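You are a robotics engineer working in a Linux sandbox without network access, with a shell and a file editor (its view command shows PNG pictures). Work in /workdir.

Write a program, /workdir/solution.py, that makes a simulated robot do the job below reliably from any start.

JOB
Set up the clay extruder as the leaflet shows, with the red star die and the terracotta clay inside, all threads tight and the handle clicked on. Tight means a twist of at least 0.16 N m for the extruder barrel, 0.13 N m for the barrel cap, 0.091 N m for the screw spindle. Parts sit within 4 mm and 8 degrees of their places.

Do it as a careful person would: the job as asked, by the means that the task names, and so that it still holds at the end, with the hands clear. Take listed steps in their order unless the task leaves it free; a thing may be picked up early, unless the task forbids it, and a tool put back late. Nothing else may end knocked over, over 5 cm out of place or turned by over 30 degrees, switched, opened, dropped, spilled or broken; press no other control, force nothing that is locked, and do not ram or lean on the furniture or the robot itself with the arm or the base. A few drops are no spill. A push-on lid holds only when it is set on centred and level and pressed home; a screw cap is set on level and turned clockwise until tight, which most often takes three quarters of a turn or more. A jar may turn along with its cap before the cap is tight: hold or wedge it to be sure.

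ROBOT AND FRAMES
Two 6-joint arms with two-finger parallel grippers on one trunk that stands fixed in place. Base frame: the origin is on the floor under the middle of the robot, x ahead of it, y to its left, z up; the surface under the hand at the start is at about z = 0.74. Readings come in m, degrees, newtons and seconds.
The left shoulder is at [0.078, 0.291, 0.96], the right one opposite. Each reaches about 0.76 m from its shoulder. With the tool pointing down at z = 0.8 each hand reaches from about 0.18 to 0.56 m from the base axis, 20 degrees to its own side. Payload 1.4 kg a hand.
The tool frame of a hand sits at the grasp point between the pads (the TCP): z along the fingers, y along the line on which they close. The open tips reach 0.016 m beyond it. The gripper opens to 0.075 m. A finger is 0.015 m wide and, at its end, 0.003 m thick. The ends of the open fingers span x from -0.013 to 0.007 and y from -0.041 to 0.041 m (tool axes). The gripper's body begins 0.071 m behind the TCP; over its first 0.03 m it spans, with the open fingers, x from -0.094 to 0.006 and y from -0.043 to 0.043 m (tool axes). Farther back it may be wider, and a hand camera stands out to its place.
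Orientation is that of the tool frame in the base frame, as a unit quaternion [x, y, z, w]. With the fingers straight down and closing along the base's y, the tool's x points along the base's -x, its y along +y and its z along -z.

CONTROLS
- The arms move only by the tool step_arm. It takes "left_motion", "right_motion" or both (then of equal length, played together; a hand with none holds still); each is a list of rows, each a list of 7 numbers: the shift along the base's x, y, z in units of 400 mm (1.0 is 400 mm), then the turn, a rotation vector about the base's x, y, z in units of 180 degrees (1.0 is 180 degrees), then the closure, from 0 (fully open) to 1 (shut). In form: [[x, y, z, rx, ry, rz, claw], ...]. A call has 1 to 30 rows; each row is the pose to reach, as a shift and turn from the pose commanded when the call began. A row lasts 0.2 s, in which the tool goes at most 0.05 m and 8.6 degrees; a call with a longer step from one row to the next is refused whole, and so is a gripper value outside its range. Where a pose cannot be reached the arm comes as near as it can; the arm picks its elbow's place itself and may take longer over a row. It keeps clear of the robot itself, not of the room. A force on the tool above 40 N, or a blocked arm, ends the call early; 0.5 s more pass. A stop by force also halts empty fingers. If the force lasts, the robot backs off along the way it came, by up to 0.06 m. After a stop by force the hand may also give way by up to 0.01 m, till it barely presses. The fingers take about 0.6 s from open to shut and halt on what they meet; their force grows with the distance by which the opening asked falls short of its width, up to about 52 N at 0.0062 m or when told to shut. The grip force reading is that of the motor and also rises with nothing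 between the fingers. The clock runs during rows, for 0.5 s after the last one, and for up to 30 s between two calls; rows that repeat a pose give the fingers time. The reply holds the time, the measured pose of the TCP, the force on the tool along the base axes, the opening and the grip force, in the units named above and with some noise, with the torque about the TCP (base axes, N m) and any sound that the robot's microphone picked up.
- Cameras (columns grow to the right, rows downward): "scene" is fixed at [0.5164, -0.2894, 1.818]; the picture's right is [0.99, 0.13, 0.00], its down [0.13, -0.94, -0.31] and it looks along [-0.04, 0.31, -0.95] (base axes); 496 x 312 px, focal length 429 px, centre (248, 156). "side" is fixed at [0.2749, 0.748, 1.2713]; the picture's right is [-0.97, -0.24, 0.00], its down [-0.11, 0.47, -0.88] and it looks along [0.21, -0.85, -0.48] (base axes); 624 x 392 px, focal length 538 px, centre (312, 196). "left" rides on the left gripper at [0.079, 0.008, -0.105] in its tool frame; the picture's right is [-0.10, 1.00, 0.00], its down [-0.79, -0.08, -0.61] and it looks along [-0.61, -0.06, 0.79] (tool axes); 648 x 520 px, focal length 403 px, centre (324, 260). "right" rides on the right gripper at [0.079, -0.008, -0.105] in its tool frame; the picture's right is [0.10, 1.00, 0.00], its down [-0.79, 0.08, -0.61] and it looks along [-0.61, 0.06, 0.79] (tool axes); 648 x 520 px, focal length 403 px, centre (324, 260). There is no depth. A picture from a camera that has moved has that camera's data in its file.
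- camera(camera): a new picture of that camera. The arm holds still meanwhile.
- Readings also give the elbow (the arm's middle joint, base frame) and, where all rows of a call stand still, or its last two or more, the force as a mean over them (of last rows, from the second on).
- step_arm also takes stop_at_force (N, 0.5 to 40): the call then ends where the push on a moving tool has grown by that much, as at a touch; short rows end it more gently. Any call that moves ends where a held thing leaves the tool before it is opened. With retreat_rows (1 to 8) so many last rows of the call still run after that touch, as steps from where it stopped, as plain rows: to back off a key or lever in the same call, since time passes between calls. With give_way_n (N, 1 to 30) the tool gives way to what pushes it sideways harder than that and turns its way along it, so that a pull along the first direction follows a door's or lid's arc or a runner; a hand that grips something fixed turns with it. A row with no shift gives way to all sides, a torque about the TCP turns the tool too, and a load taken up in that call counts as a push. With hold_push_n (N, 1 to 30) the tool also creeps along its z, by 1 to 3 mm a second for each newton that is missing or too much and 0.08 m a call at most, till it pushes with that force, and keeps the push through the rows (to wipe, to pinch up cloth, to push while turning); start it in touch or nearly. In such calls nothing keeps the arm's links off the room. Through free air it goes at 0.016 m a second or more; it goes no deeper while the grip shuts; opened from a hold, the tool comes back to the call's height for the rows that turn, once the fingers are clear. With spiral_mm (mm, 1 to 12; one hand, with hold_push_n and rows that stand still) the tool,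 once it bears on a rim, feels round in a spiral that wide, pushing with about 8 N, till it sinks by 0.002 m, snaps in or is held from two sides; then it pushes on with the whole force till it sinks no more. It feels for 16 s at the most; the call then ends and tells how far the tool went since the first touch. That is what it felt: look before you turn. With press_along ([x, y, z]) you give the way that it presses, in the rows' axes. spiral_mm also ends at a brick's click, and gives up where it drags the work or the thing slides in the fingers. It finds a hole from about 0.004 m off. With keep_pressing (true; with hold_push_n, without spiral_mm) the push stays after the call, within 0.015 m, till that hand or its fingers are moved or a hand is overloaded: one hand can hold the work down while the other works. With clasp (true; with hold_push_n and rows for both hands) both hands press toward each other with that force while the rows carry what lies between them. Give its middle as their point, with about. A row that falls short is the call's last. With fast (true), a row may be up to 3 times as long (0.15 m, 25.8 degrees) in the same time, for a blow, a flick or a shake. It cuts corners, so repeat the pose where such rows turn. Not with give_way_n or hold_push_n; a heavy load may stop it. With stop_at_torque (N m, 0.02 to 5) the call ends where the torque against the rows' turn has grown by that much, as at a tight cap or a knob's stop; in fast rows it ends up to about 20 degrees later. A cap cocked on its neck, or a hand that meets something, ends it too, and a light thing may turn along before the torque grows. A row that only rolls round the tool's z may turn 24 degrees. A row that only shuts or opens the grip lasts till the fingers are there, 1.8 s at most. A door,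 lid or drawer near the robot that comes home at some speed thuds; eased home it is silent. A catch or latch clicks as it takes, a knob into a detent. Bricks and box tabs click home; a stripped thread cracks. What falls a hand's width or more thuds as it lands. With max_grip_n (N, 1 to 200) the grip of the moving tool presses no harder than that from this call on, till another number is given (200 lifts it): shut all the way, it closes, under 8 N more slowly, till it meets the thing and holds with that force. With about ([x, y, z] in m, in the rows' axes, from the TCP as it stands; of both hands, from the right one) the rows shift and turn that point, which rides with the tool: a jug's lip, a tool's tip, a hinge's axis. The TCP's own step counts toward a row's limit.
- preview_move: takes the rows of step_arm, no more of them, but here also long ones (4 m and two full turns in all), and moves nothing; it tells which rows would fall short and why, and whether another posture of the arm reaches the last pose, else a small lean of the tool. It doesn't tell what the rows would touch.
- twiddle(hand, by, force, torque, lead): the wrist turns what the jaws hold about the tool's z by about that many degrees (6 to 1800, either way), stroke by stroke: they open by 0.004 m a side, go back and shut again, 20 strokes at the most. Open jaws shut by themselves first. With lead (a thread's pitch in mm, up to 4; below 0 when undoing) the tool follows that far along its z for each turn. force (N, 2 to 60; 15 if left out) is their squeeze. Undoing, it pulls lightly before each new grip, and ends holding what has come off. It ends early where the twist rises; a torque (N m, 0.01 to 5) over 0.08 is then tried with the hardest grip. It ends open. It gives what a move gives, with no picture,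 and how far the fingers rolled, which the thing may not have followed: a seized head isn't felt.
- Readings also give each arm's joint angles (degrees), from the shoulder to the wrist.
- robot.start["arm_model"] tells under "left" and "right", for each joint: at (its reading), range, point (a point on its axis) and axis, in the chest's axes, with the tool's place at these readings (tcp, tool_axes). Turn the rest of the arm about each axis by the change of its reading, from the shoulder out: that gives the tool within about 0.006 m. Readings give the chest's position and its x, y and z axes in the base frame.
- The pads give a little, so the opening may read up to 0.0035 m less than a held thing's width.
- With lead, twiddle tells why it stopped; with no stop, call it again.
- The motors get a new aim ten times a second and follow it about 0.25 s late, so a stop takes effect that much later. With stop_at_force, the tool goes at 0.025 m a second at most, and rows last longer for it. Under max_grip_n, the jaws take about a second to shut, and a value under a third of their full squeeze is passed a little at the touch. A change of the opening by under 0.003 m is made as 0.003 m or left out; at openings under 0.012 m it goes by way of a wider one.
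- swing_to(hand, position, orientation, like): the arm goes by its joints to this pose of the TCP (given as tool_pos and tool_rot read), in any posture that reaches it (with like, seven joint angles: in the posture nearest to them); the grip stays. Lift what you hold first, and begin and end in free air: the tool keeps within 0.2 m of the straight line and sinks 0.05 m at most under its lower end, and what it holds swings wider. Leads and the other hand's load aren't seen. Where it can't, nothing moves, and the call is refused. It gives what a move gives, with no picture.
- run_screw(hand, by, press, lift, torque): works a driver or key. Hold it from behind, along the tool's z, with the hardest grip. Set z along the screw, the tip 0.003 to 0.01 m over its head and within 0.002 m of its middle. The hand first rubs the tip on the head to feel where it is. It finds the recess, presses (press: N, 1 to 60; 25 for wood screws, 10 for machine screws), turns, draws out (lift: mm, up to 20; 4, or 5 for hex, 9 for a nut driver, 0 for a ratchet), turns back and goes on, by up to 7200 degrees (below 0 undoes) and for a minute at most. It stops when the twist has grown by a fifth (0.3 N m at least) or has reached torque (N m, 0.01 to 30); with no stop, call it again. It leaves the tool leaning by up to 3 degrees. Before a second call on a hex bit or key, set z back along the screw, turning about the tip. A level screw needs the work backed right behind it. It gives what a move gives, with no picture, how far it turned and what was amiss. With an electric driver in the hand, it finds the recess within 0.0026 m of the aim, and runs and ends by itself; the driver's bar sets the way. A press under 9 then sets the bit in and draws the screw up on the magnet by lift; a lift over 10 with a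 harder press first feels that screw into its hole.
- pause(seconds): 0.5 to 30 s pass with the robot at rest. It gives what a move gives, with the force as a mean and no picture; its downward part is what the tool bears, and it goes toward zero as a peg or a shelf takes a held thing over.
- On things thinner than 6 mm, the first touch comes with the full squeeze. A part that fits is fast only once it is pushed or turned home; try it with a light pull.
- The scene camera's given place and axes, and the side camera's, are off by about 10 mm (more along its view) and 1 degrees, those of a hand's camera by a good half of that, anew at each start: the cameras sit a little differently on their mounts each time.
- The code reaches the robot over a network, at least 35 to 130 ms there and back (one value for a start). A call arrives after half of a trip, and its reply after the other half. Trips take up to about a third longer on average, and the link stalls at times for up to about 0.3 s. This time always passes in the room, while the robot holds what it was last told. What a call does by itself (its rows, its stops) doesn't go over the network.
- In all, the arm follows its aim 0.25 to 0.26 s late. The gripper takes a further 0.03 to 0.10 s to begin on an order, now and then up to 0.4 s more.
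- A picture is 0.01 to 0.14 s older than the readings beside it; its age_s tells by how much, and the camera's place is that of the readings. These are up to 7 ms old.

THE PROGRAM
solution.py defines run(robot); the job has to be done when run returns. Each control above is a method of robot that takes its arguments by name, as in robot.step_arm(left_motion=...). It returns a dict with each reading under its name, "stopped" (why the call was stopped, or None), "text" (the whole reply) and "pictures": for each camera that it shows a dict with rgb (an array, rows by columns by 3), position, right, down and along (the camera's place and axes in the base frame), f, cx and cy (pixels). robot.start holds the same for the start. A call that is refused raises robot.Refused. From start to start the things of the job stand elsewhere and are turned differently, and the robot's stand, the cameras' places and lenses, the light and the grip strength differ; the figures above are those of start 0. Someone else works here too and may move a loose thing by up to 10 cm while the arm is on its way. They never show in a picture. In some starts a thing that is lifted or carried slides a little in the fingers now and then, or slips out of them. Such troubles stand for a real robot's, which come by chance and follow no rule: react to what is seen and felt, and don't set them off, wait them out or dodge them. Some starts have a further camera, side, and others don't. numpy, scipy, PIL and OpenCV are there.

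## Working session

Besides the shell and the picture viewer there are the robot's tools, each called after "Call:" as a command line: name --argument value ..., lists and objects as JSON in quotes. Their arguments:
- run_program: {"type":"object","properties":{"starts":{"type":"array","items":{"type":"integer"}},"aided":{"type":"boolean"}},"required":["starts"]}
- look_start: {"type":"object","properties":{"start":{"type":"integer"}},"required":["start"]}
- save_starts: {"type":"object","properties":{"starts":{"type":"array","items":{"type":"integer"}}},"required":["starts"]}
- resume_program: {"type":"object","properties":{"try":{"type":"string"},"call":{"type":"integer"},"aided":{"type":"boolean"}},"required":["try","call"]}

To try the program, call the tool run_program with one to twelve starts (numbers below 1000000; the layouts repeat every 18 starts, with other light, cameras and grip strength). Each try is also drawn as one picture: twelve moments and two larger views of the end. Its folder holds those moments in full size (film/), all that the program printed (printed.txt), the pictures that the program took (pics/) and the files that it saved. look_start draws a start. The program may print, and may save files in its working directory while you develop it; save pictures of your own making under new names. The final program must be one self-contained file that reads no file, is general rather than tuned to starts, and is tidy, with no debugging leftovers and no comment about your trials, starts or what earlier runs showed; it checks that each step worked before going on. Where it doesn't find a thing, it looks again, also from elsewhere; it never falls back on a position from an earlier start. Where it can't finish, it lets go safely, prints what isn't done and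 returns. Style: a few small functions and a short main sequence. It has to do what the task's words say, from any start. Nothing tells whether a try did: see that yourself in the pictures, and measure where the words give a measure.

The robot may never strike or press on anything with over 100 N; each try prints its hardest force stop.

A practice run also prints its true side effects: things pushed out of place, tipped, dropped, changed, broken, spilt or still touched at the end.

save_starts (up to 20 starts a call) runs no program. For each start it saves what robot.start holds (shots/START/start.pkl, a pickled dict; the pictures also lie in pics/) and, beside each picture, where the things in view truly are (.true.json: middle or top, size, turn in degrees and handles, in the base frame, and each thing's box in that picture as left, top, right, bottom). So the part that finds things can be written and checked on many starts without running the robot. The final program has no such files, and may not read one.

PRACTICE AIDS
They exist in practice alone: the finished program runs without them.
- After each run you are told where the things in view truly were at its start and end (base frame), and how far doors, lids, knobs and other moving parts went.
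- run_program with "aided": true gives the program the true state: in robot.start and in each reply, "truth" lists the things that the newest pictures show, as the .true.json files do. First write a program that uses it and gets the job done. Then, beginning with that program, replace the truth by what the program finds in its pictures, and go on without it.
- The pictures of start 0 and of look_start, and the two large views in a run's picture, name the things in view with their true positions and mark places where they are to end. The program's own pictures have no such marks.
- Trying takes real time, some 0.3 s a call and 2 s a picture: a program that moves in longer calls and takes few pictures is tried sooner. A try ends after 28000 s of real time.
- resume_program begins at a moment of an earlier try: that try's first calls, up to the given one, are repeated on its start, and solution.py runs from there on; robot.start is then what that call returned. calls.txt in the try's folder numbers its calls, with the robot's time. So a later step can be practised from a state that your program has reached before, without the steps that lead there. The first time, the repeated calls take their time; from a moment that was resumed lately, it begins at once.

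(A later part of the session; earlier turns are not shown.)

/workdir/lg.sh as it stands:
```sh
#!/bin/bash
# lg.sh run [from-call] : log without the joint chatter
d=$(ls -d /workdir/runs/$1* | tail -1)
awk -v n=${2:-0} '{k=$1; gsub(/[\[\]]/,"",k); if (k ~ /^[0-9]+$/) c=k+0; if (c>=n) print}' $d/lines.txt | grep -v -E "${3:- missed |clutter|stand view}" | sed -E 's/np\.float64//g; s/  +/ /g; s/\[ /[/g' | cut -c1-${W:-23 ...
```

Call:
run_program --starts '[114,115,116,117,118,119,120,121,122,123,124,125]' --aided true

```text
start 114: the program ran to its end; ended at 273 s after 135 calls; force stops 0; side effects: none; picture: runs/028_start114/film.png
truly, at the start (base frame, m): star die middle [0.412, 0.103, 0.746], turned 171.0 degrees; terracotta clay roll middle [0.619, -0.051, 0.765], turned 127.0 degrees; brass piston middle [0.664, 0.012, 0.751], turned 144.0 degrees; extruder barrel middle [0.476, 0.205, 0.759], turned -35.0 degrees; barrel cap middle [0.345, 0.164, 0.751], turned 82.0 degrees; screw spindle middle [0.569, 0.246, 0.753], turned 72.0 degrees; tee handle middle [0.44, -0.108, 0.752], turned -50.0 degrees; stamper channel middle [0.48, -0.491, 0.762], turned -86.0 degrees; strap die middle [0.475, 0.34, 0.746], turned -70.0 degrees; letter e block middle [0.555, -0.46, 0.754], turned -90.0 degrees; letter a block middle [0.555, -0.52, 0.754], turned 86.0 degrees; square die middle [0.475, 0.28, 0.746], turned -70.0 degrees; stamper cradle middle [0.495, -0.7, 0.755], turned -90.0 degrees
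truly, at the end (base frame, m): star die middle [0.51, 0.1, 0.808], turned 177.0 degrees; terracotta clay roll middle [0.619, -0.051, 0.765], turned 127.0 degrees; brass piston middle [0.664, 0.012, 0.751], turned 144.0 degrees; extruder barrel middle [0.315, 0.027, 0.759], turned 130.0 degrees; barrel cap middle [0.345, 0.164, 0.751], turned 82.0 degrees; screw spindle middle [0.569, 0.246, 0.753], turned 72.0 degrees; tee handle middle [0.44, -0.108, 0.752], turned -50.0 degrees; extruder stand middle [0.513, 0.1, 0.773], turned -90.0 degrees; spindle block middle [0.55, -0.025, 0.755], turned -90.0 degrees; stamper channel middle [0.48, -0.491, 0.762], turned -86.0 degrees; square die middle [0.475, 0.28, 0.746], turned -70.0 degrees; letter e block middle [0.555, -0.46, 0.754], turned -90.0 degrees; strap die middle [0.475, 0.34, 0.746], turned -70.0 degrees; letter a block middle [0.555, -0.52, 0.754], turned 86.0 degrees; stamper cradle middle [0.495, -0.7, 0.755], turned -90.0 degrees
Setback: left hand out of reach, approached as far as the arm can: row 2 (row 2: the arm would meet the robot's body; short by 0.005 m and 0.0 degrees)
Setback: left hand out of reach, approached as far as the arm can: row 4 (row 4: the arm would meet the robot's body; short by 0.003 m and 0.0 degrees)
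Setback: left hand out of reach, approached as far as the arm can: row 1 (row 1: the arm would meet the robot's body; short by 0.006 m and 1.0 degrees)
Setback: left hand out of reach, approached as far as the arm can: row 1 (row 1: the arm would meet the robot's body; short by 0.007 m and 1.0 degrees)
Setback: left hand out of reach, approached as far as the arm can: row 1 (row 1: the arm would meet the robot's body; short by 0.006 m and 1.0 degrees)
Setback: left hand out of reach, approached as far as the arm can: row 1 (row 1: the arm would meet the robot's body; short by 0.007 m and 1.0 degrees)
Setback: left hand out of reach, approached as far as the arm can: row 1 (row 1: the arm would meet the robot's body; short by 0.008 m and 1.0 degrees)
Setback: left hand out of reach, approached as far as the arm can: row 1 (row 1: the arm would meet the robot's body; short by 0.006 m and 1.0 degrees)
Setback: left hand out of reach, approached as far as the arm can: row 1 (row 1: the arm would meet the robot's body; short by 0.008 m and 1.0 degrees)
Setback: left hand out of reach, approached as far as the arm can: row 1 (row 1: the arm would meet the robot's body; short by 0.007 m and 1.0 degrees)
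Setback: left hand out of reach, approached as far as the arm can: row 1 (row 1: the arm would meet the robot's body; short by 0.006 m and 1.0 degrees)
Not built in: barrel, clay, piston, cap, spindle, handle

start 115: the program ran to its end; ended at 845 s after 404 calls; force stops 0; side effects: none; picture: runs/028_start115/film.png
truly, at the start (base frame, m): star die middle [0.506, 0.229, 0.746], turned 148.0 degrees; terracotta clay roll middle [0.693, 0.074, 0.765], turned 82.0 degrees; brass piston middle [0.418, -0.065, 0.751], turned -179.0 degrees; extruder barrel middle [0.307, 0.204, 0.759], turned 22.0 degrees; barrel cap middle [0.491, -0.119, 0.751], turned 16.0 degrees; screw spindle middle [0.681, 0.159, 0.753], turned -31.0 degrees; tee handle middle [0.658, -0.081, 0.752], turned 18.0 degrees; strap die middle [0.475, 0.34, 0.746], turned -70.0 degrees; square die middle [0.475, 0.28, 0.746], turned -70.0 degrees; spindle block middle [0.55, -0.025, 0.755], turned -90.0 degrees; extruder stand middle [0.512, 0.1, 0.773], turned -90.0 degrees; stamper channel middle [0.48, -0.491, 0.762], turned -86.0 degrees
truly, at the end (base frame, m): star die middle [0.511, 0.101, 0.808], turned 132.0 degrees; terracotta clay roll middle [0.51, 0.098, 0.84], turned 90.0 degrees; brass piston middle [0.511, 0.1, 0.876], turned -155.0 degrees; extruder barrel middle [0.51, 0.1, 0.845], turned -167.0 degrees; barrel cap middle [0.491, -0.119, 0.751], turned 16.0 degrees; screw spindle middle [0.681, 0.159, 0.753], turned -31.0 degrees; tee handle middle [0.658, -0.081, 0.752], turned 18.0 degrees; strap die middle [0.475, 0.34, 0.746], turned -70.0 degrees; stamper channel middle [0.48, -0.491, 0.762], turned -86.0 degrees; square die middle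 [0.475, 0.28, 0.746], turned -70.0 degrees; letter e block middle [0.555, -0.46, 0.754], turned -90.0 degrees; letter a block middle [0.555, -0.52, 0.754], turned 86.0 degrees; stamper cradle middle [0.495, -0.7, 0.755], turned -90.0 degrees; extruder stand middle [0.513, 0.1, 0.773], turned -90.0 degrees
Setback: the piston is not in its place
Setback: the piston is not to be seen
Setback: the piston is not to be seen
Setback: the piston is not to be seen
Setback: the piston is not to be seen
Setback: the piston is not to be seen
Setback: the piston is not to be seen
Setback: the piston is not to be seen
Not built in: piston, cap, spindle, handle

start 116: the program ran to its end; ended at 835 s after 388 calls; force stops 0; side effects: none; picture: runs/028_start116/film.png
truly, at the start (base frame, m): star die middle [0.629, 0.277, 0.746], turned -128.0 degrees; terracotta clay roll middle [0.346, 0.474, 0.765], turned 73.0 degrees; brass piston middle [0.476, 0.454, 0.751], turned -164.0 degrees; extruder barrel middle [0.286, 0.316, 0.759], turned -114.0 degrees; barrel cap middle [0.448, 0.073, 0.751], turned 119.0 degrees; screw spindle middle [0.588, 0.167, 0.753], turned -178.0 degrees; tee handle middle [0.615, 0.101, 0.752], turned 150.0 degrees; stamper channel middle [0.43, -0.291, 0.762], turned -86.0 degrees; stamper cradle middle [0.445, -0.5, 0.755], turned -90.0 degrees; letter a block middle [0.505, -0.32, 0.754], turned 86.0 degrees; letter e block middle [0.505, -0.26, 0.754], turned -90.0 degrees; extruder stand middle [0.462, 0.3, 0.773], turned -90.0 degrees; square die middle [0.425, 0.48, 0.746], turned -70.0 degrees; strap die middle [0.425, 0.54, 0.746], turned -70.0 degrees; spindle block middle [0.5, 0.175, 0.755], turned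 -90.0 degrees
truly, at the end (base frame, m): star die middle [0.46, 0.3, 0.808], turned -143.0 degrees; terracotta clay roll middle [0.459, 0.3, 0.84], turned 48.0 degrees; brass piston middle [0.461, 0.3, 0.876], turned 173.0 degrees; extruder barrel middle [0.46, 0.3, 0.845], turned -144.0 degrees; barrel cap middle [0.448, 0.073, 0.751], turned 119.0 degrees; screw spindle middle [0.588, 0.167, 0.753], turned -178.0 degrees; tee handle middle [0.615, 0.101, 0.752], turned 150.0 degrees; stamper channel middle [0.43, -0.291, 0.762], turned -86.0 degrees; square die middle [0.425, 0.48, 0.746], turned -70.0 degrees; stamper cradle middle [0.445, -0.5, 0.755], turned -90.0 degrees; extruder stand middle [0.463, 0.3, 0.773], turned -90.0 degrees; strap die middle [0.425, 0.54, 0.746], turned -70.0 degrees; letter a block middle [0.505, -0.32, 0.754], turned 86.0 degrees; letter e block middle [0.505, -0.26, 0.754], turned -90.0 degrees; spindle block middle [0.5, 0.175, 0.755], turned -90.0 degrees
Setback: the piston is not in its place
Setback: the piston is not to be seen
Setback: the piston is not to be seen
Setback: the piston is not to be seen
Setback: the piston is not to be seen
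Setback: the piston is not to be seen
Setback: the piston is not to be seen
Setback: the piston is not to be seen
Not built in: piston, cap, spindle, handle

start 117: the program ran to its end; ended at 1395 s after 617 calls; force stops 0; side effects: none; picture: runs/028_start117/film.png
truly, at the start (base frame, m): star die middle [0.456, -0.044, 0.746], turned -68.0 degrees; terracotta clay roll middle [0.459, 0.288, 0.765], turned 24.0 degrees; brass piston middle [0.54, -0.111, 0.751], turned -128.0 degrees; extruder barrel middle [0.633, 0.314, 0.759], turned -30.0 degrees; barrel cap middle [0.438, 0.068, 0.751], turned -115.0 degrees; screw spindle middle [0.687, 0.167, 0.753], turned 103.0 degrees; tee handle middle [0.387, -0.087, 0.752], turned 127.0 degrees; strap die middle [0.525, 0.34, 0.746], turned -70.0 degrees; square die middle [0.525, 0.28, 0.746], turned -70.0 degrees; spindle block middle [0.6, -0.025, 0.755], turned -90.0 degrees
truly, at the end (base frame, m): star die middle [0.56, 0.099, 0.808], turned -50.0 degrees; terracotta clay roll middle [0.561, 0.1, 0.84], turned 4.0 degrees; brass piston middle [0.561, 0.1, 0.876], turned -110.0 degrees; extruder barrel middle [0.56, 0.099, 0.844], turned -175.0 degrees; barrel cap middle [0.56, 0.099, 0.893], turned -71.0 degrees; screw spindle middle [0.56, 0.099, 0.928], turned 147.0 degrees; tee handle middle [0.56, 0.099, 0.968], turned 158.0 degrees; stamper channel middle [0.53, -0.491, 0.762], turned -86.0 degrees; strap die middle [0.525, 0.34, 0.746], turned -70.0 degrees; square die middle [0.525, 0.28, 0.746], turned -70.0 degrees; letter e block middle [0.605, -0.46, 0.754], turned -90.0 degrees; letter a block middle [0.605, -0.52, 0.754], turned 86.0 degrees
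Setback: the handle is not where it was
The extruder is set up.

start 118: the program ran to its end; ended at 860 s after 406 calls; force stops 0; side effects: none; picture: runs/028_start118/film.png
truly, at the start (base frame, m): star die middle [0.484, 0.04, 0.746], turned -62.0 degrees; terracotta clay roll middle [0.658, 0.133, 0.765], turned -138.0 degrees; brass piston middle [0.288, 0.004, 0.751], turned 136.0 degrees; extruder barrel middle [0.6, 0.449, 0.759], turned 24.0 degrees; barrel cap middle [0.654, -0.004, 0.751], turned -69.0 degrees; screw spindle middle [0.333, 0.104, 0.753], turned 77.0 degrees; tee handle middle [0.403, -0.116, 0.752], turned 160.0 degrees; extruder stand middle [0.512, 0.15, 0.773], turned -90.0 degrees; square die middle [0.475, 0.33, 0.746], turned -70.0 degrees; strap die middle [0.475, 0.39, 0.746], turned -70.0 degrees; spindle block middle [0.55, 0.025, 0.755], turned -90.0 degrees; stamper channel middle [0.48, -0.441, 0.762], turned -86.0 degrees; letter e block middle [0.555, -0.41, 0.754], turned -90.0 degrees
truly, at the end (base frame, m): star die middle [0.509, 0.15, 0.808], turned -58.0 degrees; terracotta clay roll middle [0.509, 0.151, 0.84], turned -121.0 degrees; brass piston middle [0.51, 0.149, 0.876], turned 169.0 degrees; extruder barrel middle [0.51, 0.15, 0.845], turned -177.0 degrees; barrel cap middle [0.654, -0.004, 0.751], turned -69.0 degrees; screw spindle middle [0.333, 0.104, 0.753], turned 77.0 degrees; tee handle middle [0.403, -0.116, 0.752], turned 160.0 degrees; stamper channel middle [0.48, -0.441, 0.762], turned -86.0 degrees; strap die middle [0.475, 0.39, 0.746], turned -70.0 degrees; square die middle [0.475, 0.33, 0.746], turned -70.0 degrees; letter e block middle [0.555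, -0.41, 0.754], turned -90.0 degrees; letter a block middle [0.555, -0.47, 0.754], turned 86.0 degrees; stamper cradle middle [0.495, -0.65, 0.755], turned -90.0 degrees; extruder stand middle [0.512, 0.15, 0.773], turned -90.0 degrees
Setback: the piston is not in its place
Setback: the piston is not to be seen
Setback: the piston is not to be seen
Setback: the piston is not to be seen
Setback: the piston is not to be seen
Setback: the piston is not to be seen
Setback: the piston is not to be seen
Setback: the piston is not to be seen
Not built in: piston, cap, spindle, handle

start 119: the program ran to its end; ended at 1257 s after 565 calls; force stops 0; side effects: none; picture: runs/028_start119/film.png
truly, at the start (base frame, m): star die middle [0.355, 0.317, 0.746], turned -32.0 degrees; terracotta clay roll middle [0.559, 0.391, 0.765], turned 45.0 degrees; brass piston middle [0.383, -0.007, 0.751], turned 109.0 degrees; extruder barrel middle [0.595, 0.278, 0.759], turned -57.0 degrees; barrel cap middle [0.478, 0.04, 0.751], turned 20.0 degrees; screw spindle middle [0.375, 0.184, 0.753], turned 3.0 degrees; tee handle middle [0.494, -0.176, 0.752], turned -37.0 degrees; spindle block middle [0.55, 0.025, 0.755], turned -90.0 degrees; strap die middle [0.475, 0.39, 0.746], turned -70.0 degrees; square die middle [0.475, 0.33, 0.746], turned -70.0 degrees; extruder stand middle [0.512, 0.15, 0.773], turned -90.0 degrees; stamper channel middle [0.48, -0.441, 0.762], turned -86.0 degrees
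truly, at the end (base frame, m): star die middle [0.511, 0.15, 0.808], turned -55.0 degrees; terracotta clay roll middle [0.511, 0.15, 0.84], turned 19.0 degrees; brass piston middle [0.511, 0.15, 0.876], turned 135.0 degrees; extruder barrel middle [0.51, 0.15, 0.844], turned -149.0 degrees; barrel cap middle [0.51, 0.15, 0.893], turned 24.0 degrees; screw spindle middle [0.51, 0.15, 0.928], turned -148.0 degrees; tee handle middle [0.51, 0.15, 0.968], turned -18.0 degrees; stamper channel middle [0.48, -0.441, 0.762], turned -86.0 degrees; strap die middle [0.475, 0.39, 0.746], turned -70.0 degrees; square die middle [0.475, 0.33, 0.746], turned -70.0 degrees; letter e block middle [0.555, -0.41, 0.754], turned -90.0 degrees; letter a block middle [0.555, -0.47, 0.754], turned 86.0 degrees; stamper cradle middle [0.495, -0.65, 0.755], turned -90.0 degrees; extruder stand middle [0.513, 0.15, 0.773], turned -90.0 degrees
The extruder is set up.

start 120: the program ran to its end; ended at 897 s after 416 calls; force stops 0; side effects: none; picture: runs/028_start120/film.png
truly, at the start (base frame, m): star die middle [0.568, 0.277, 0.746], turned -87.0 degrees; terracotta clay roll middle [0.341, 0.234, 0.765], turned -147.0 degrees; brass piston middle [0.417, 0.134, 0.751], turned -76.0 degrees; extruder barrel middle [0.616, 0.379, 0.759], turned 115.0 degrees; barrel cap middle [0.425, 0.025, 0.751], turned -99.0 degrees; screw spindle middle [0.639, 0.141, 0.753], turned 87.0 degrees; tee handle middle [0.603, -0.076, 0.752], turned -60.0 degrees; strap die middle [0.475, 0.39, 0.746], turned -70.0 degrees; spindle block middle [0.55, 0.025, 0.755], turned -90.0 degrees; extruder stand middle [0.512, 0.15, 0.773], turned -90.0 degrees; square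 die middle [0.475, 0.33, 0.746], turned -70.0 degrees
truly, at the end (base frame, m): terracotta clay roll middle [0.511, 0.15, 0.84], turned -152.0 degrees; brass piston middle [0.511, 0.149, 0.876], turned -75.0 degrees; extruder barrel middle [0.51, 0.15, 0.845], turned -96.0 degrees; barrel cap middle [0.425, 0.025, 0.751], turned -99.0 degrees; screw spindle middle [0.639, 0.141, 0.753], turned 87.0 degrees; tee handle middle [0.603, -0.076, 0.752], turned -60.0 degrees; stamper channel middle [0.48, -0.441, 0.762], turned -86.0 degrees; strap die middle [0.475, 0.39, 0.746], turned -70.0 degrees; square die middle [0.475, 0.33, 0.746], turned -70.0 degrees; letter e block middle [0.555, -0.41, 0.754], turned -90.0 degrees; letter a block middle [0.555, -0.47, 0.754], turned 86.0 degrees; stamper cradle middle [0.495, -0.65, 0.755], turned -90.0 degrees; extruder stand middle [0.513, 0.15, 0.773], turned -90.0 degrees
Setback: the piston is not in its place
Setback: the piston is not to be seen
Setback: the piston is not to be seen
Setback: the piston is not to be seen
Setback: the piston is not to be seen
Setback: the piston is not to be seen
Setback: the piston is not to be seen
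Setback: the piston is not to be seen
Not built in: piston, cap, spindle, handle

start 121: the program ran to its end; ended at 1365 s after 615 calls; force stops 0; side effects: none; picture: runs/028_start121/film.png
truly, at the start (base frame, m): star die middle [0.365, 0.055, 0.746], turned -6.0 degrees; terracotta clay roll middle [0.602, 0.138, 0.765], turned 121.0 degrees; brass piston middle [0.44, 0.257, 0.751], turned 122.0 degrees; extruder barrel middle [0.368, 0.225, 0.759], turned 77.0 degrees; barrel cap middle [0.606, -0.095, 0.751], turned 174.0 degrees; screw spindle middle [0.488, -0.052, 0.753], turned -87.0 degrees; tee handle middle [0.701, 0.127, 0.752], turned -66.0 degrees; stamper channel middle [0.48, -0.441, 0.762], turned -86.0 degrees; square die middle [0.475, 0.33, 0.746], turned -70.0 degrees; extruder stand middle [0.512, 0.15, 0.773], turned -90.0 degrees; strap die middle [0.475, 0.39, 0.746], turned -70.0 degrees; letter e block middle [0.555, -0.41, 0.754], turned -90.0 degrees; letter a block middle [0.555, -0.47, 0.754], turned 86.0 degrees; spindle block middle [0.55, 0.025, 0.755], turned -90.0 degrees; stamper cradle middle [0.495, -0.65, 0.755], turned -90.0 degrees
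truly, at the end (base frame, m): star die middle [0.511, 0.15, 0.808], turned 14.0 degrees; terracotta clay roll middle [0.51, 0.151, 0.84], turned 178.0 degrees; brass piston middle [0.51, 0.15, 0.876], turned 113.0 degrees; extruder barrel middle [0.51, 0.15, 0.845], turned -162.0 degrees; barrel cap middle [0.51, 0.15, 0.893], turned -158.0 degrees; screw spindle middle [0.51, 0.15, 0.939], turned 169.0 degrees; tee handle middle [0.701, 0.127, 0.752], turned -66.0 degrees; strap die middle [0.475, 0.39, 0.746], turned -70.0 degrees; stamper channel middle [0.48, -0.441, 0.762], turned -86.0 degrees; square die middle [0.475, 0.33, 0.746], turned -70.0 degrees; letter e block middle [0.555, -0.41, 0.754], turned -90.0 degrees; letter a block middle [0.555, -0.47, 0.754], turned 86.0 degrees; stamper cradle middle [0.495, -0.65, 0.755], turned -90.0 degrees; extruder stand middle [0.513, 0.15, 0.773], turned -90.0 degrees
Setback: the cap is not where it was
Setback: the spindle is not in its place
Setback: the spindle is not to be seen
Setback: there is no way to take the spindle
Setback: the spindle is not to be seen
Setback: there is no way to take the spindle
Setback: there is no way to take the spindle
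Setback: the spindle is not to be seen
Setback: the spindle is not to be seen
Not built in: spindle, handle

start 122: the program ran to its end; ended at 1439 s after 624 calls; force stops 0; side effects: none; picture: runs/028_start122/film.png
truly, at the start (base frame, m): star die middle [0.371, 0.181, 0.746], turned -100.0 degrees; terracotta clay roll middle [0.559, 0.253, 0.765], turned 137.0 degrees; brass piston middle [0.653, -0.034, 0.751], turned 116.0 degrees; extruder barrel middle [0.606, 0.425, 0.759], turned -74.0 degrees; barrel cap middle [0.336, 0.075, 0.751], turned 142.0 degrees; screw spindle middle [0.464, -0.177, 0.753], turned -142.0 degrees; tee handle middle [0.417, 0.082, 0.752], turned -70.0 degrees; extruder stand middle [0.512, 0.15, 0.773], turned -90.0 degrees; square die middle [0.475, 0.33, 0.746], turned -70.0 degrees; stamper channel middle [0.48, -0.441, 0.762], turned -86.0 degrees; strap die middle [0.475, 0.39, 0.746], turned -70.0 degrees; spindle block middle [0.55, 0.025, 0.755], turned -90.0 degrees; letter e block middle [0.555, -0.41, 0.754], turned -90.0 degrees; letter a block middle [0.555, -0.47, 0.754], turned 86.0 degrees; stamper cradle middle [0.495, -0.65, 0.755], turned -90.0 degrees
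truly, at the end (base frame, m): star die middle [0.511, 0.151, 0.808], turned -125.0 degrees; terracotta clay roll middle [0.51, 0.149, 0.84], turned 125.0 degrees; brass piston middle [0.51, 0.15, 0.876], turned 98.0 degrees; extruder barrel middle [0.51, 0.15, 0.845], turned -149.0 degrees; barrel cap middle [0.51, 0.15, 0.893], turned -162.0 degrees; screw spindle middle [0.51, 0.15, 0.928], turned 18.0 degrees; tee handle middle [0.51, 0.15, 0.968], turned -17.0 degrees; stamper channel middle [0.48, -0.441, 0.762], turned -86.0 degrees; strap die middle [0.475, 0.39, 0.746], turned -70.0 degrees; square die middle [0.475, 0.33, 0.746], turned -70.0 degrees; letter e block middle [0.555, -0.41, 0.754], turned -90.0 degrees; letter a block middle [0.555, -0.47, 0.754], turned 86.0 degrees; stamper cradle middle [0.495, -0.65, 0.755], turned -90.0 degrees; extruder stand middle [0.513, 0.15, 0.773], turned -90.0 degrees
Setback: the die is not where it was
Setback: the spindle is not where it was
The extruder is set up.

start 123: the program ran to its end; ended at 1279 s after 578 calls; force stops 0; side effects: none; picture: runs/028_start123/film.png
truly, at the start (base frame, m): star die middle [0.544, 0.413, 0.746], turned 64.0 degrees; terracotta clay roll middle [0.604, 0.492, 0.765], turned -12.0 degrees; brass piston middle [0.61, 0.17, 0.751], turned -99.0 degrees; extruder barrel middle [0.358, 0.285, 0.759], turned 96.0 degrees; barrel cap middle [0.403, 0.088, 0.751], turned 116.0 degrees; screw spindle middle [0.375, 0.38, 0.753], turned 23.0 degrees; tee handle middle [0.669, -0.073, 0.752], turned -117.0 degrees; strap die middle [0.475, 0.49, 0.746], turned -70.0 degrees; spindle block middle [0.55, 0.125, 0.755], turned -90.0 degrees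; square die middle [0.475, 0.43, 0.746], turned -70.0 degrees; extruder stand middle [0.512, 0.25, 0.773], turned -90.0 degrees; stamper channel middle [0.48, -0.341, 0.762], turned -86.0 degrees
truly, at the end (base frame, m): star die middle [0.51, 0.25, 0.808], turned 49.0 degrees; terracotta clay roll middle [0.51, 0.251, 0.84], turned -36.0 degrees; brass piston middle [0.51, 0.249, 0.876], turned -102.0 degrees; extruder barrel middle [0.511, 0.25, 0.845], turned -150.0 degrees; barrel cap middle [0.511, 0.25, 0.893], turned 172.0 degrees; screw spindle middle [0.511, 0.25, 0.928], turned 173.0 degrees; tee handle middle [0.511, 0.25, 0.968], turned -6.0 degrees; stamper channel middle [0.48, -0.341, 0.762], turned -86.0 degrees; square die middle [0.475, 0.43, 0.746], turned -70.0 degrees; strap die middle [0.475, 0.49, 0.746], turned -70.0 degrees; stamper cradle middle [0.495, -0.55, 0.755], turned -90.0 degrees; letter a block middle [0.555, -0.37, 0.754], turned 86.0 degrees; extruder stand middle [0.513, 0.25, 0.773], turned -90.0 degrees; letter e block middle [0.555, -0.31, 0.754], turned -90.0 degrees
The extruder is set up.

start 124: the program ran to its end; ended at 307 s after 138 calls; force stops 1, the hardest at 40 N; side effects: ex barrel is still touched; picture: runs/028_start124/film.png
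truly, at the start (base frame, m): star die middle [0.347, 0.157, 0.746], turned -37.0 degrees; terracotta clay roll middle [0.548, 0.186, 0.765], turned -104.0 degrees; brass piston middle [0.62, -0.165, 0.751], turned 90.0 degrees; extruder barrel middle [0.46, 0.372, 0.759], turned 37.0 degrees; barrel cap middle [0.686, -0.133, 0.751], turned 162.0 degrees; screw spindle middle [0.359, -0.002, 0.753], turned -130.0 degrees; tee handle middle [0.293, -0.118, 0.752], turned 33.0 degrees; spindle block middle [0.55, -0.075, 0.755], turned -90.0 degrees; extruder stand middle [0.512, 0.05, 0.773], turned -90.0 degrees; strap die middle [0.475, 0.29, 0.746], turned -70.0 degrees; square die middle [0.475, 0.23, 0.746], turned -70.0 degrees
truly, at the end (base frame, m): star die middle [0.52, 0.132, 0.81], turned -64.0 degrees; terracotta clay roll middle [0.588, 0.202, 0.75], turned -65.0 degrees; brass piston middle [0.62, -0.165, 0.751], turned 90.0 degrees; extruder barrel middle [0.533, 0.391, 0.769], turned 143.0 degrees; barrel cap middle [0.686, -0.133, 0.751], turned 162.0 degrees; screw spindle middle [0.359, -0.002, 0.753], turned -130.0 degrees; tee handle middle [0.293, -0.118, 0.752], turned 33.0 degrees; strap die middle [0.475, 0.29, 0.746], turned -70.0 degrees; square die middle [0.475, 0.23, 0.746], turned -70.0 degrees; extruder stand middle [0.523, 0.131, 0.773], turned -110.0 degrees; extruder leaflet middle [0.718, 0.159, 0.873], turned -91.0 degrees; spindle block middle [0.55, -0.075, 0.755], turned -90.0 degrees
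Setback: left hand out of reach, approached as far as the arm can: row 6 (row 6: joint 4 at its end (1 is at the shoulder); short by 0.003 m and 2.0 degrees)
Setback: left hand out of reach, approached as far as the arm can: row 7 (row 7: joint 4 at its end (1 is at the shoulder); short by 0.003 m and 1.0 degrees)
Setback: the left arm cannot reach that far
Setback: the left arm cannot reach that far
Setback: the left arm cannot reach that far
Setback: the left arm cannot reach that far
Setback: the left arm cannot reach that far
Setback: the left arm cannot reach that far
Setback: the left arm cannot reach that far
Setback: the left arm cannot reach that far
Setback: the left arm cannot reach that far
Not built in: barrel, clay, piston, cap, spindle, handle

start 125: the program ran to its end; ended at 942 s after 441 calls; force stops 0; side effects: none; picture: runs/028_start125/film.png
truly, at the start (base frame, m): star die middle [0.393, 0.163, 0.746], turned -112.0 degrees; terracotta clay roll middle [0.325, 0.252, 0.765], turned 35.0 degrees; brass piston middle [0.39, -0.022, 0.751], turned -6.0 degrees; extruder barrel middle [0.623, 0.299, 0.759], turned 3.0 degrees; barrel cap middle [0.34, 0.108, 0.751], turned 170.0 degrees; screw spindle middle [0.662, 0.097, 0.753], turned -25.0 degrees; tee handle middle [0.441, -0.144, 0.752], turned 157.0 degrees; stamper channel middle [0.48, -0.491, 0.762], turned -86.0 degrees; strap die middle [0.475, 0.34, 0.746], turned -70.0 degrees; letter e block middle [0.555, -0.46, 0.754], turned -90.0 degrees; square die middle [0.475, 0.28, 0.746], turned -70.0 degrees; letter a block middle [0.555, -0.52, 0.754], turned 86.0 degrees; stamper cradle middle [0.495, -0.7, 0.755], turned -90.0 degrees
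truly, at the end (base frame, m): star die middle [0.51, 0.101, 0.808], turned -94.0 degrees; terracotta clay roll middle [0.51, 0.098, 0.84], turned 30.0 degrees; brass piston middle [0.51, 0.1, 0.876], turned 21.0 degrees; extruder barrel middle [0.51, 0.1, 0.845], turned -159.0 degrees; barrel cap middle [0.34, 0.108, 0.751], turned 170.0 degrees; screw spindle middle [0.662, 0.097, 0.753], turned -25.0 degrees; tee handle middle [0.441, -0.144, 0.752], turned 157.0 degrees; stamper channel middle [0.48, -0.491, 0.762], turned -86.0 degrees; strap die middle [0.475, 0.34, 0.746], turned -70.0 degrees; square die middle [0.475, 0.28, 0.746], turned -70.0 degrees; letter e block middle [0.555, -0.46, 0.754], turned -90.0 degrees; letter a block middle [0.555, -0.52, 0.754], turned 86.0 degrees; stamper cradle middle [0.495, -0.7, 0.755], turned -90.0 degrees; extruder stand middle [0.513, 0.1, 0.773], turned -90.0 degrees
Setback: the die is not where it was
Setback: the piston is not in its place
Setback: the piston is not to be seen
Setback: the piston is not to be seen
Setback: the piston is not to be seen
Setback: the piston is not to be seen
Setback: the piston is not to be seen
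Setback: the piston is not to be seen
Setback: the piston is not to be seen
Not built in: piston, cap, spindle, handle
```

```bash
cd /workdir; for s in 115 116 118 120 125 117 119 121 122 123; do echo == $s; grep -B2 -A1 "TRUTH piston" runs/028_start$s/lines.txt | tail -4 | sed -E 's/np\.float64//g; s/  +/ /g; s/\[ /[/g' | cut -c1-170| grep -v CHECK; done
```

```text
== 115
[260] fit tower [0.87] [0.4 1.4 0.1 0. 0. 0.4]
[260] both [0.62 0.67 0.86 0.78] part [-0.8 -0.2 134.1 -0.2 0. ] tower [519. 86.5 742.9]
[260] TRUTH piston [0.5 0. 125. ] -155.0 0 stand [513. 100.] -90.0
[260] SETBACK the piston is not in its place
== 116
[244] fit tower [0.89] [-0.1 -1.6 0.1 0. 0. -0.2]
[244] both [0.7 0.4 0.93 0.9 ] part [-0.5 -0.1 134.2 -0.3 0. ] tower [452.7 300.2 742.4]
[244] TRUTH piston [0.5 0. 125. ] 173.0 0 stand [463. 300.] -90.0
[244] SETBACK the piston is not in its place
== 118
[262] fit tower [0.87] [0.3 -0.3 -0.1 0. 0. -0.3]
[262] both [0.73 0.6 0.89 0.93] part [-0.6 -0.3 134.4 -0.3 -0.2] tower [521.4 152.2 742.7]
[262] TRUTH piston [0.5 -1. 125. ] 169.0 0 stand [512. 150.] -90.0
[262] SETBACK the piston is not in its place
== 120
[272] fit tower [0.85] [-0.4 -0.8 0.4 0. 0. -0. ]
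[272] both [0.63 0.47 0.85 0.95] part [-0.7 0.2 134.3 -0.2 0.1] tower [522. 145.5 743.7]
[272] TRUTH piston [0.5 -1. 125. ] -75.0 0 stand [513. 150.] -90.0
[272] SETBACK the piston is not in its place
== 125
[297] fit tower [0.96] [0. 0.1 -0.3 0. 0. 0.2]
[297] both [0.48 0.73 0.96 0.85] part [-0.4 -0.2 134.5 -0.2 0.3] tower [501.3 102.4 742.3]
[297] TRUTH piston [-0.5 0. 125. ] 21.0 0 stand [513. 100.] -90.0
[297] SETBACK the piston is not in its place
== 117
[282] fit tower [0.92] [-0.1 -0.2 -1.3 0. 0. -0.1]
[282] both [0.41 0.13 0.92 0.84] part [0.3 -0.4 137.8 0.2 -0. ] tower [557.4 108. 742.1]
[282] TRUTH piston [-0.5 0. 125. ] -110.0 0 stand [563. 100.] -90.0
== 119
[259] fit tower [0.86] [0.2 1.8 -0.6 0. 0. -0.2]
[259] both [0.49 0.11 0.91 0.92] part [-0.2 -0. 142.1 -0.3 -0. ] tower [504.9 147.7 741.9]
[259] TRUTH piston [1.5 0. 125. ] 135.0 0 stand [512. 150.] -90.0
== 121
[254] fit tower [0.93] [-0.7 0.8 1.1 -0. 0. 0.3]
[254] both [0.23 0.17 0.9 0.86] part [0.4 -0.1 142.2 0.3 0. ] tower [503.2 137.2 742.5]
[254] TRUTH piston [-0.5 0. 125. ] 113.0 0 stand [513. 150.] -90.0
== 122
[295] fit tower [1.0] [-0.3 0.7 -0.2 -0. -0. -0. ]
[295] both [0.42 0.24 0.96 0.89] part [-0.3 0. 142.5 -0. -0.4] tower [508.3 150.7 741.5]
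[295] TRUTH piston [-0.5 0. 125. ] 98.0 0 stand [512. 150.] -90.0
== 123
[255] fit tower [0.89] [-0.8 -0.2 -0.2 0. 0. -0. ]
[255] both [0.49 0.06 0.89 0.9 ] part [-0.3 -0. 142.5 -0.1 0.1] tower [504.5 250.3 741.8]
[255] TRUTH piston [-0.5 -1. 125. ] -102.0 0 stand [513. 250.] -90.0
```

```bash
cd /workdir; W=200 ./lg.sh 028_start114 84 'clutter|stand view|confirm' | head -60
```

```text
[84] left missed [0.03 -0.95 1.19 -0.26 -0.12 -0.06] run [-0. -7.2 -1.8 7.6 -0. -0. ]
[85] left missed [0.17 -0.13 0.13 0.04 0.02 -0.18] run [0.2 0.1 -0.3 1.1 0.2 -0.2]
[86] right missed [-0.04 -0.9 0.02 -0.7 -0.19 -0.01] run [-0.1 -0.9 0.7 0.1 0.7 0.7]
[88] fit tower [0.81] [0.4 0.5 1.6 -0. -0. 0.1]
[88] both [0.97 1. 0.83 0.86] part [-0.1 -0.2 61.8 -0.3 0.1] tower [507.4 90.1 740.7]
[88] TRUTH die [-0.5 0. 61.5] 177.0 0 stand [513. 100.] -90.0
[88] CHECKPOINT die 88 t 180.7
[88] PICK barrel left 0.7 120 Hold(x=0, z=56, width=30, twist=35) 47 t 178.6
[89] right missed [0.2 0.63 -0.36 -0.05 -0.29 -0.02] run [-9. -9. 9. 9. 9. 9.]
[90] left missed [0.06 -0.06 -0.27 0. -0.16 0.06] run [-9. 5.1 9. -9. -9. -9. ]
[91] TRUTH barrel [476. 205. 759.] -35.0 95 model [474.2 196.9 759.7]
[91] pregrasp [-0.1 -0.1 -0.3 0. 0. -0.2]
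[92] left missed [0.09 -0.52 0.07 0.01 -0.08 0.04] run [0.1 3.9 1.6 -5.9 -0.2 -0.1]
[92] settle [0.91 -1.2 0.86 -0.09 -0.2 -0.03] 1.75
[93] left missed [0.03 0.12 0.57 -0.19 0.1 0.04] run [0.1 1.4 0.6 -2.5 -0.1 0. ]
[93] settle [-3.53 0.83 -1.91 0.09 0.24 0.01] 4.11
[94] left missed [-0.1 0.32 -0.1 0.47 -0.03 0.04] run [0. 0.4 0. 0.6 0. 0. ]
[94] settle [-2.21 1.22 -1.43 0.04 0.13 0.05] 2.9
[95] left missed [0.05 0.08 -0.16 0.24 0.11 -0.24] run [0. 0. 0. 0.7 0. -0.9]
[95] settle [0.12 0.24 -1.09 -0.07 -0.05 0.23] 1.15
[95] miss [-0.1 -0.2 1.8 0.1 0.1 -0.8]
[96] left missed [0.03 -0.03 0.06 -0.05 0.03 0.14] run [0. 0. 0. 0. 0. 0.]
[96] gap 29.0
[97] left missed [-0.02 -0.1 0.01 -0.2 -0.25 -0.16] run [0. -5.8 -2.1 7.6 0.2 0.9]
[98] fit barrel [0.61, 0.83] [-0. -2.3 -2.3 -0.4 -0.5 0.8]
[98] TRUTH barrel [475. 206. 801.] -32.0 95 model [473.5 195.7 800.2]
[99] left missed [-0.06 -0.2 -0.15 -0.25 -0.02 -0.16] run [9. 9. -9. 9. -9. -9.]
[100] fit barrel [0.89] [-0.1 -0.1 -1. -0.2 0.4 -0.3]
[101] left missed [0.07 -0. -0.64 0.68 0.1 0.14] run [0.1 3.4 2.4 -6.8 0.4 0.4]
[102] left missed [-0.13 0.93 0.13 -0.74 0.08 -0.23] run [0.1 1.3 -0.1 -1.2 0.1 0.1]
[103] left missed [-0.09 -0.01 -0.01 0.07 -0.15 -0.33] run [0. 0. 0. 0. 0. 0.]
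[103] laid [-0.6 -1.2 5.5 -0. -0.2 0.3] [-4.6, 6.5, 6.8]
[104] left missed [0.17 0.18 -0.01 -0.25 0.26 0.16] run [0. 0. 0. 0. 0. 0.]
[105] left missed [0.02 0.51 -0.32 0.68 -0.18 0.1 ] run [0. -4.9 -3.1 8. -0. 0. ]
[106] TRUTH barrel [315. 27. 759.] 130.0 95 model [306.3 16.5 761.7]
[106] PICK barrel left 0.93 55 Hold(x=0, z=56, width=30, twist=35) 47 t 233.7
[107] left missed [-0.23 -0.39 0.23 0.09 0.38 -0.23] run [9. 9. 3.4 -8.3 9. 9. ]
[108] TRUTH barrel [315. 27. 759.] 130.0 95 model [306.9 18.2 761.8]
[108] pregrasp [0.9 1.4 0.1 -0. 0. -0.5]
[109] left STOPPED left hand out of reach, approached as far as the arm can: row 2 (row 2: the arm would meet the robot's body; short by 0.005 m and 0.0 degrees)
[109] SETBACK left hand out of reach, approached as far as the arm can: row 2 (row 2: the arm would meet the robot's body; short by 0.005 m and 0.0 degrees)
[110] left missed [-0.01 -0.16 -0.37 1.21 -0.08 0.61] run [0. 0. 0. 0. 0. 0.]
[112] left STOPPED left hand out of reach, approached as far as the arm can: row 2 (row 2: the arm would meet the robot's body; short by 0.006 m and 0.0 degrees)
[114] left STOPPED left hand out of reach, approached as far as the arm can: row 4 (row 4: the arm would meet the robot's body; short by 0.003 m and 0.0 degrees)
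[114] SETBACK left hand out of reach, approached as far as the arm can: row 4 (row 4: the arm would meet the robot's body; short by 0.003 m and 0.0 degrees)
[115] left missed [-0. 0. -0.07 -0.21 0.02 -0.09] run [0. 0. 0. 0. 0. 0.]
[117] left STOPPED left hand out of reach, approached as far as the arm can: row 1 (row 1: the arm would meet the robot's body; short by 0.007 m and 1.0 degrees)
[119] left STOPPED left hand out of reach, approached as far as the arm can: row 1 (row 1: the arm would meet the robot's body; short by 0.006 m and 1.0 degrees)
[119] SETBACK left hand out of reach, approached as far as the arm can: row 1 (row 1: the arm would meet the robot's body; short by 0.006 m and 1.0 degrees)
[121] left STOPPED left hand out of reach, approached as far as the arm can: row 1 (row 1: the arm would meet the robot's body; short by 0.007 m and 1.0 degrees)
[121] SETBACK left hand out of reach, approached as far as the arm can: row 1 (row 1: the arm would meet the robot's body; short by 0.007 m and 1.0 degrees)
[123] left STOPPED left hand out of reach, approached as far as the arm can: row 1 (row 1: the arm would meet the robot's body; short by 0.006 m and 1.0 degrees)
[123] SETBACK left hand out of reach, approached as far as the arm can: row 1 (row 1: the arm would meet the robot's body; short by 0.006 m and 1.0 degrees)
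[125] left STOPPED left hand out of reach, approached as far as the arm can: row 1 (row 1: the arm would meet the robot's body; short by 0.007 m and 1.0 degrees)
[125] SETBACK left hand out of reach, approached as far as the arm can: row 1 (row 1: the arm would meet the robot's body; short by 0.007 m and 1.0 degrees)
[127] left STOPPED left hand out of reach, approached as far as the arm can: row 1 (row 1: the arm would meet the robot's body; short by 0.008 m and 1.0 degrees)
[127] SETBACK left hand out of reach, approached as far as the arm can: row 1 (row 1: the arm would meet the robot's body; short by 0.008 m and 1.0 degrees)
[129] left STOPPED left hand out of reach, approached as far as the arm can: row 1 (row 1: the arm would meet the robot's body; short by 0.006 m and 1.0 degrees)
[129] SETBACK left hand out of reach, approached as far as the arm can: row 1 (row 1: the arm would meet the robot's body; short by 0.006 m and 1.0 degrees)
[131] left STOPPED left hand out of reach, approached as far as the arm can: row 1 (row 1: the arm would meet the robot's body; short by 0.008 m and 1.0 degrees)
```

```bash
cd /workdir; W=200 ./lg.sh 028_start124 84 'clutter|stand view|confirm' | head -80
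```

```text
[85] fit tower [0.78, 0.27, 0.18, 0.2, 0.8] [-0.8 0.4 0.1 -0. -0. -0.1]
[85] both [1. 0.8 0.8 0.88] part [-0.8 -1.1 76.3 -2.3 1.3] tower [505.3 51.3 738.7]
[85] TRUTH die [-1.5 -1. 76.5] -30.0 5 stand [513. 50.] -90.0
[85] settle [3.48 -0.4 -1.28 0.48 0.86 -0.09] 3.86
[86] left missed [-0.01 0.3 -0.52 0.02 0.02 -0.09] run [0. 1. -0.8 0. 0. -1.4]
[86] settle [2.04 -0.7 0.16 0.2 0.75 0.29] 2.32
[87] left missed [0.01 -0.06 0.14 0.28 -0.05 0.03] run [0. 0. 0. -0.5 0. -0.3]
[87] settle [-1.56 0.75 -0.03 0.34 1.15 0.36] 2.13
[88] left missed [-0.04 0.08 -0.13 0.2 -0.09 0.11] run [0. 0. 0. 0.4 0. 0.3]
[88] settle [-0.18 0.18 -0. 0.26 1.04 0.32] 1.15
[89] left missed [0. -0.05 0.12 -0.06 0. 0.09] run [0. 0. 0. 0. 0. 0.1]
[89] settle [-0.36 0.27 -0.03 0.26 1.04 0.32] 1.2
[90] left missed [-0. -0.03 0.08 -0.05 -0. 0.09] run [0. 0. 0. 0. 0. 0.1]
[90] settled [2.1 -1.3 72.2 -2.7 0.9 -30.1]
[91] left missed [0.04 0.24 -0.08 0.13 0.1 -0.02] run [0. 1.5 0. 0. 0. 0. ]
[91] sunk [-0.6 0.2 61.4 -1.6 0.4 -30. ] [-5.5, 3.0, 2.9]
[92] left missed [0.15 -0.01 -0.21 0.07 -0. 0.13] run [-0.2 2.1 -4.1 3.6 -0.2 1. ]
[92] landed [-0. 1.7 60.7 0.1 -0.1 -29. ] [-10.0, 5.8, 1.6]
[94] fit tower [0.79, 0.79, 0.2, 0.4, 0.75, 0.14, 0.1] [0.6 1.9 -1.5 -0. 0. 0.3]
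[94] both [1. 0.07 0.75 0.89] part [-0.6 -0.3 62.4 -0.7 0.4] tower [506. 53.1 737.2]
[94] TRUTH die [-1.5 0. 62.5] -31.0 2 stand [513. 50.] -90.0
[95] left missed [-0.19 0.07 0.29 -0.29 -0.21 -0.15] run [0. 0. 0. 0. 0. 0.]
[96] left missed [-0.12 0.49 -0.94 0.44 -0.02 -0. ] run [0. -5. -3.5 8.1 0. 0. ]
[97] left missed [-0.28 -0.25 0.28 -0.19 -0.13 -0.24] run [-0.5 -9. 9. -9. -0.3 -0.3]
[98] right missed [0.02 0.02 0.05 0.02 -0.4 0.01] run [-0.1 0.2 0.6 -0.7 0.5 0. ]
[100] fit tower [0.83] [0.9 -0.6 2.1 -0. -0. -0.1]
[100] both [1. 0.94 0.8 0.89] part [-0.9 -0.4 62.1 -0.1 0.1] tower [506.8 52.5 739.2]
[100] TRUTH die [-1.5 0. 61.5] -30.0 0 stand [513. 50.] -90.0
[100] CHECKPOINT die 100 t 198.6
[100] PICK barrel left 0.94 90 Hold(x=0, z=56, width=30, twist=35) 47 t 196.6
[101] right missed [-0. 1.35 -0.46 0. -0.55 -0.44] run [-9. -9. 9. -0. 6.8 8.7]
[102] left missed [-0.25 0.45 -1.24 0.43 0.07 -0.46] run [0.2 9. 2.7 -9. -2. 9. ]
[103] TRUTH barrel [460. 372. 759.] 37.0 95 model [452. 378.8 759.9]
[103] pregrasp [-0.2 1.2 -0.2 -0. 0. 0.1]
[104] left missed [0.02 -0.06 0.87 -0.42 -0.22 0.08] run [-0.4 3.3 0.9 -4.6 0.1 -0.5]
[104] settle [-2.9 -1.69 -2.72 -0.16 0.16 0.03] 4.33
[105] left missed [-0.11 -0.13 0.05 -0.06 -0.12 -0.05] run [0. 0.8 0. 0. -0.5 -1.1]
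[105] settle [-0.18 0.42 0.71 0.2 -0.2 0.35] 0.96
[106] left missed [-0.16 0.26 -0.5 0.42 -0.09 0.06] run [-0.1 0.5 1.6 -2.6 0.2 1.1]
[106] settle [0.29 0.91 0.11 -0.07 0.08 0.07] 0.97
[106] miss [-0.3 -0.9 -0.2 0.1 -0.2 -0.2]
[107] left missed [0.04 0.01 -0.01 0.01 0.11 0.04] run [0. 0. 0. 0. 0. 0.]
[107] gap 29.3
[108] left missed [-0.12 0.08 0.02 0.54 -0.02 -0.16] run [-0.1 -4. -3.3 7.5 0. 0.1]
[109] fit barrel [0.8] [-0.6 -0.2 -0.1 -0.8 1. 0. ]
[109] TRUTH barrel [463. 373. 803.] 49.0 95 model [454.6 378.9 803.8]
[109] CHECKPOINT barrel_held 109 t 221.9
[110] left missed [0.09 -0.82 0.07 -1.63 0.69 0.02] run [-1.3 9. -5.1 -9. -1.3 -9. ]
[111] right missed [-0.15 -0.32 0.6 -0.25 0.23 0.12] run [9. 9. -9. 6.9 -8.5 -9. ]
[113] fit tower [0.27, 0.22, 0.43, 0.39, 0.55, 0.32, 0.27] [-1.8 -0.3 -0.4 0. -0. -0.1]
[113] both [0.96 0.43 0.29 0.76] part [-1.4 2.4 76.9 2.1 -1.6] tower [504.9 52.1 738.8]
[113] TRUTH barrel [-1.5 2. 83.5] -176.0 2 stand [513. 50.] -90.0
[114] left missed [0.09 0.48 0.3 -2.95 0.01 -0.57] run [0.4 2.7 -0.4 -5.3 0.9 -0.6]
[116] fit tower [0.25, 0.16, 0.25, 0.29, 0.25, 0.24, 0.21] [-0.2 -1.4 0.3 -0. 0. 0. ]
[116] both [0.94 0.58 0.22 0.75] part [-0.8 2.9 69.5 2.1 -1. ] tower [504.7 50.2 738.9]
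[116] TRUTH barrel [-0.5 4. 76.5] -175.0 1 stand [513. 50.] -90.0
[116] settle [1.59 -3.74 0.74 -0.74 -1.31 -0.02] 4.39
[117] left missed [0.07 0.57 0.13 -2.61 -0.05 -0.3 ] run [0. 0.7 0. -2.7 0. 1.2]
[117] settle [0.57 -1.33 0.88 0.03 -1.21 -0.05] 2.09
[118] left missed [-0.02 0.11 -0.07 -1.14 0.05 -0.23] run [0. 0. 0. -1.1 0. 0.4]
[118] settle [0.8 -0.25 0.77 0.31 -1.19 -0.03] 1.68
[119] left missed [0.11 0.26 0.11 -1.88 -0.04 -0.39] run [0. 0.4 0. -1.9 0. -0.5]
[119] settle [-0.03 -1.18 0.98 0.24 -1.2 -0.07] 1.97
[120] left missed [0.04 0.15 -0.11 -0.98 0.11 -0.33] run [0. 0. 0. -0.9 0. 0.3]
[120] settle [0.02 -0.52 0.85 0.52 -1.18 -0.05] 1.63
[121] left missed [0.15 -0.04 -0.01 -0.59 0.23 0.15] run [0. 0. 0. -0.8 0. 0. ]
[121] settled [1.5 0.4 69.3 1.8 1.5 6.1]
[122] left missed [-0.14 -0.79 0.08 0.86 -0.19 -0.1 ] run [0. 1.1 0. 0. 0. 0. ]
[122] sunk [-1.3 2. 57.1 2.4 0.9 6.2] [-2.0, 2.6, 4.9]
[123] left STOPPED left hand out of reach, approached as far as the arm can: row 6 (row 6: joint 4 at its end (1 is at the shoulder); short by 0.003 m and 2.0 degrees)
[123] SETBACK left hand out of reach, approached as far as the arm can: row 6 (row 6: joint 4 at its end (1 is at the shoulder); short by 0.003 m and 2.0 degrees)
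[125] left missed [-0.03 -2.42 0.14 -2.21 -0.08 -2.3 ] run [0.1 -6.4 1.2 5.2 0.3 -0. ]
[126] left missed [0.73 0.03 -0.36 0.56 -0.62 0.9 ] run [-9. 9. -9. 9. -9. 9.]
[127] fit barrel [0.4, 0.61, 0.28, 0.37, 0.95] [1.3 0.5 -21.8 13.1 -17.2 0.2]
[128] left STOPPED left hand out of reach, approached as far as the arm can: row 7 (row 7: joint 4 at its end (1 is at the shoulder); short by 0.003 m and 1.0 degrees)
[128] SETBACK left hand out of reach, approached as far as the arm can: row 7 (row 7: joint 4 at its end (1 is at the shoulder); short by 0.003 m and 1.0 degrees)
[130] left missed [-0.13 -0.67 0.26 0.52 -0.12 0.11] run [-0. -0.6 -0.8 -0. 0.4 0.1]
[130] SETBACK the left arm cannot reach that far
[131] left missed [-0.06 0.85 0.69 1.01 0.04 -0.09] run [0. 0. -0. 0. -0. 0.]
[131] SETBACK the left arm cannot reach that far
```

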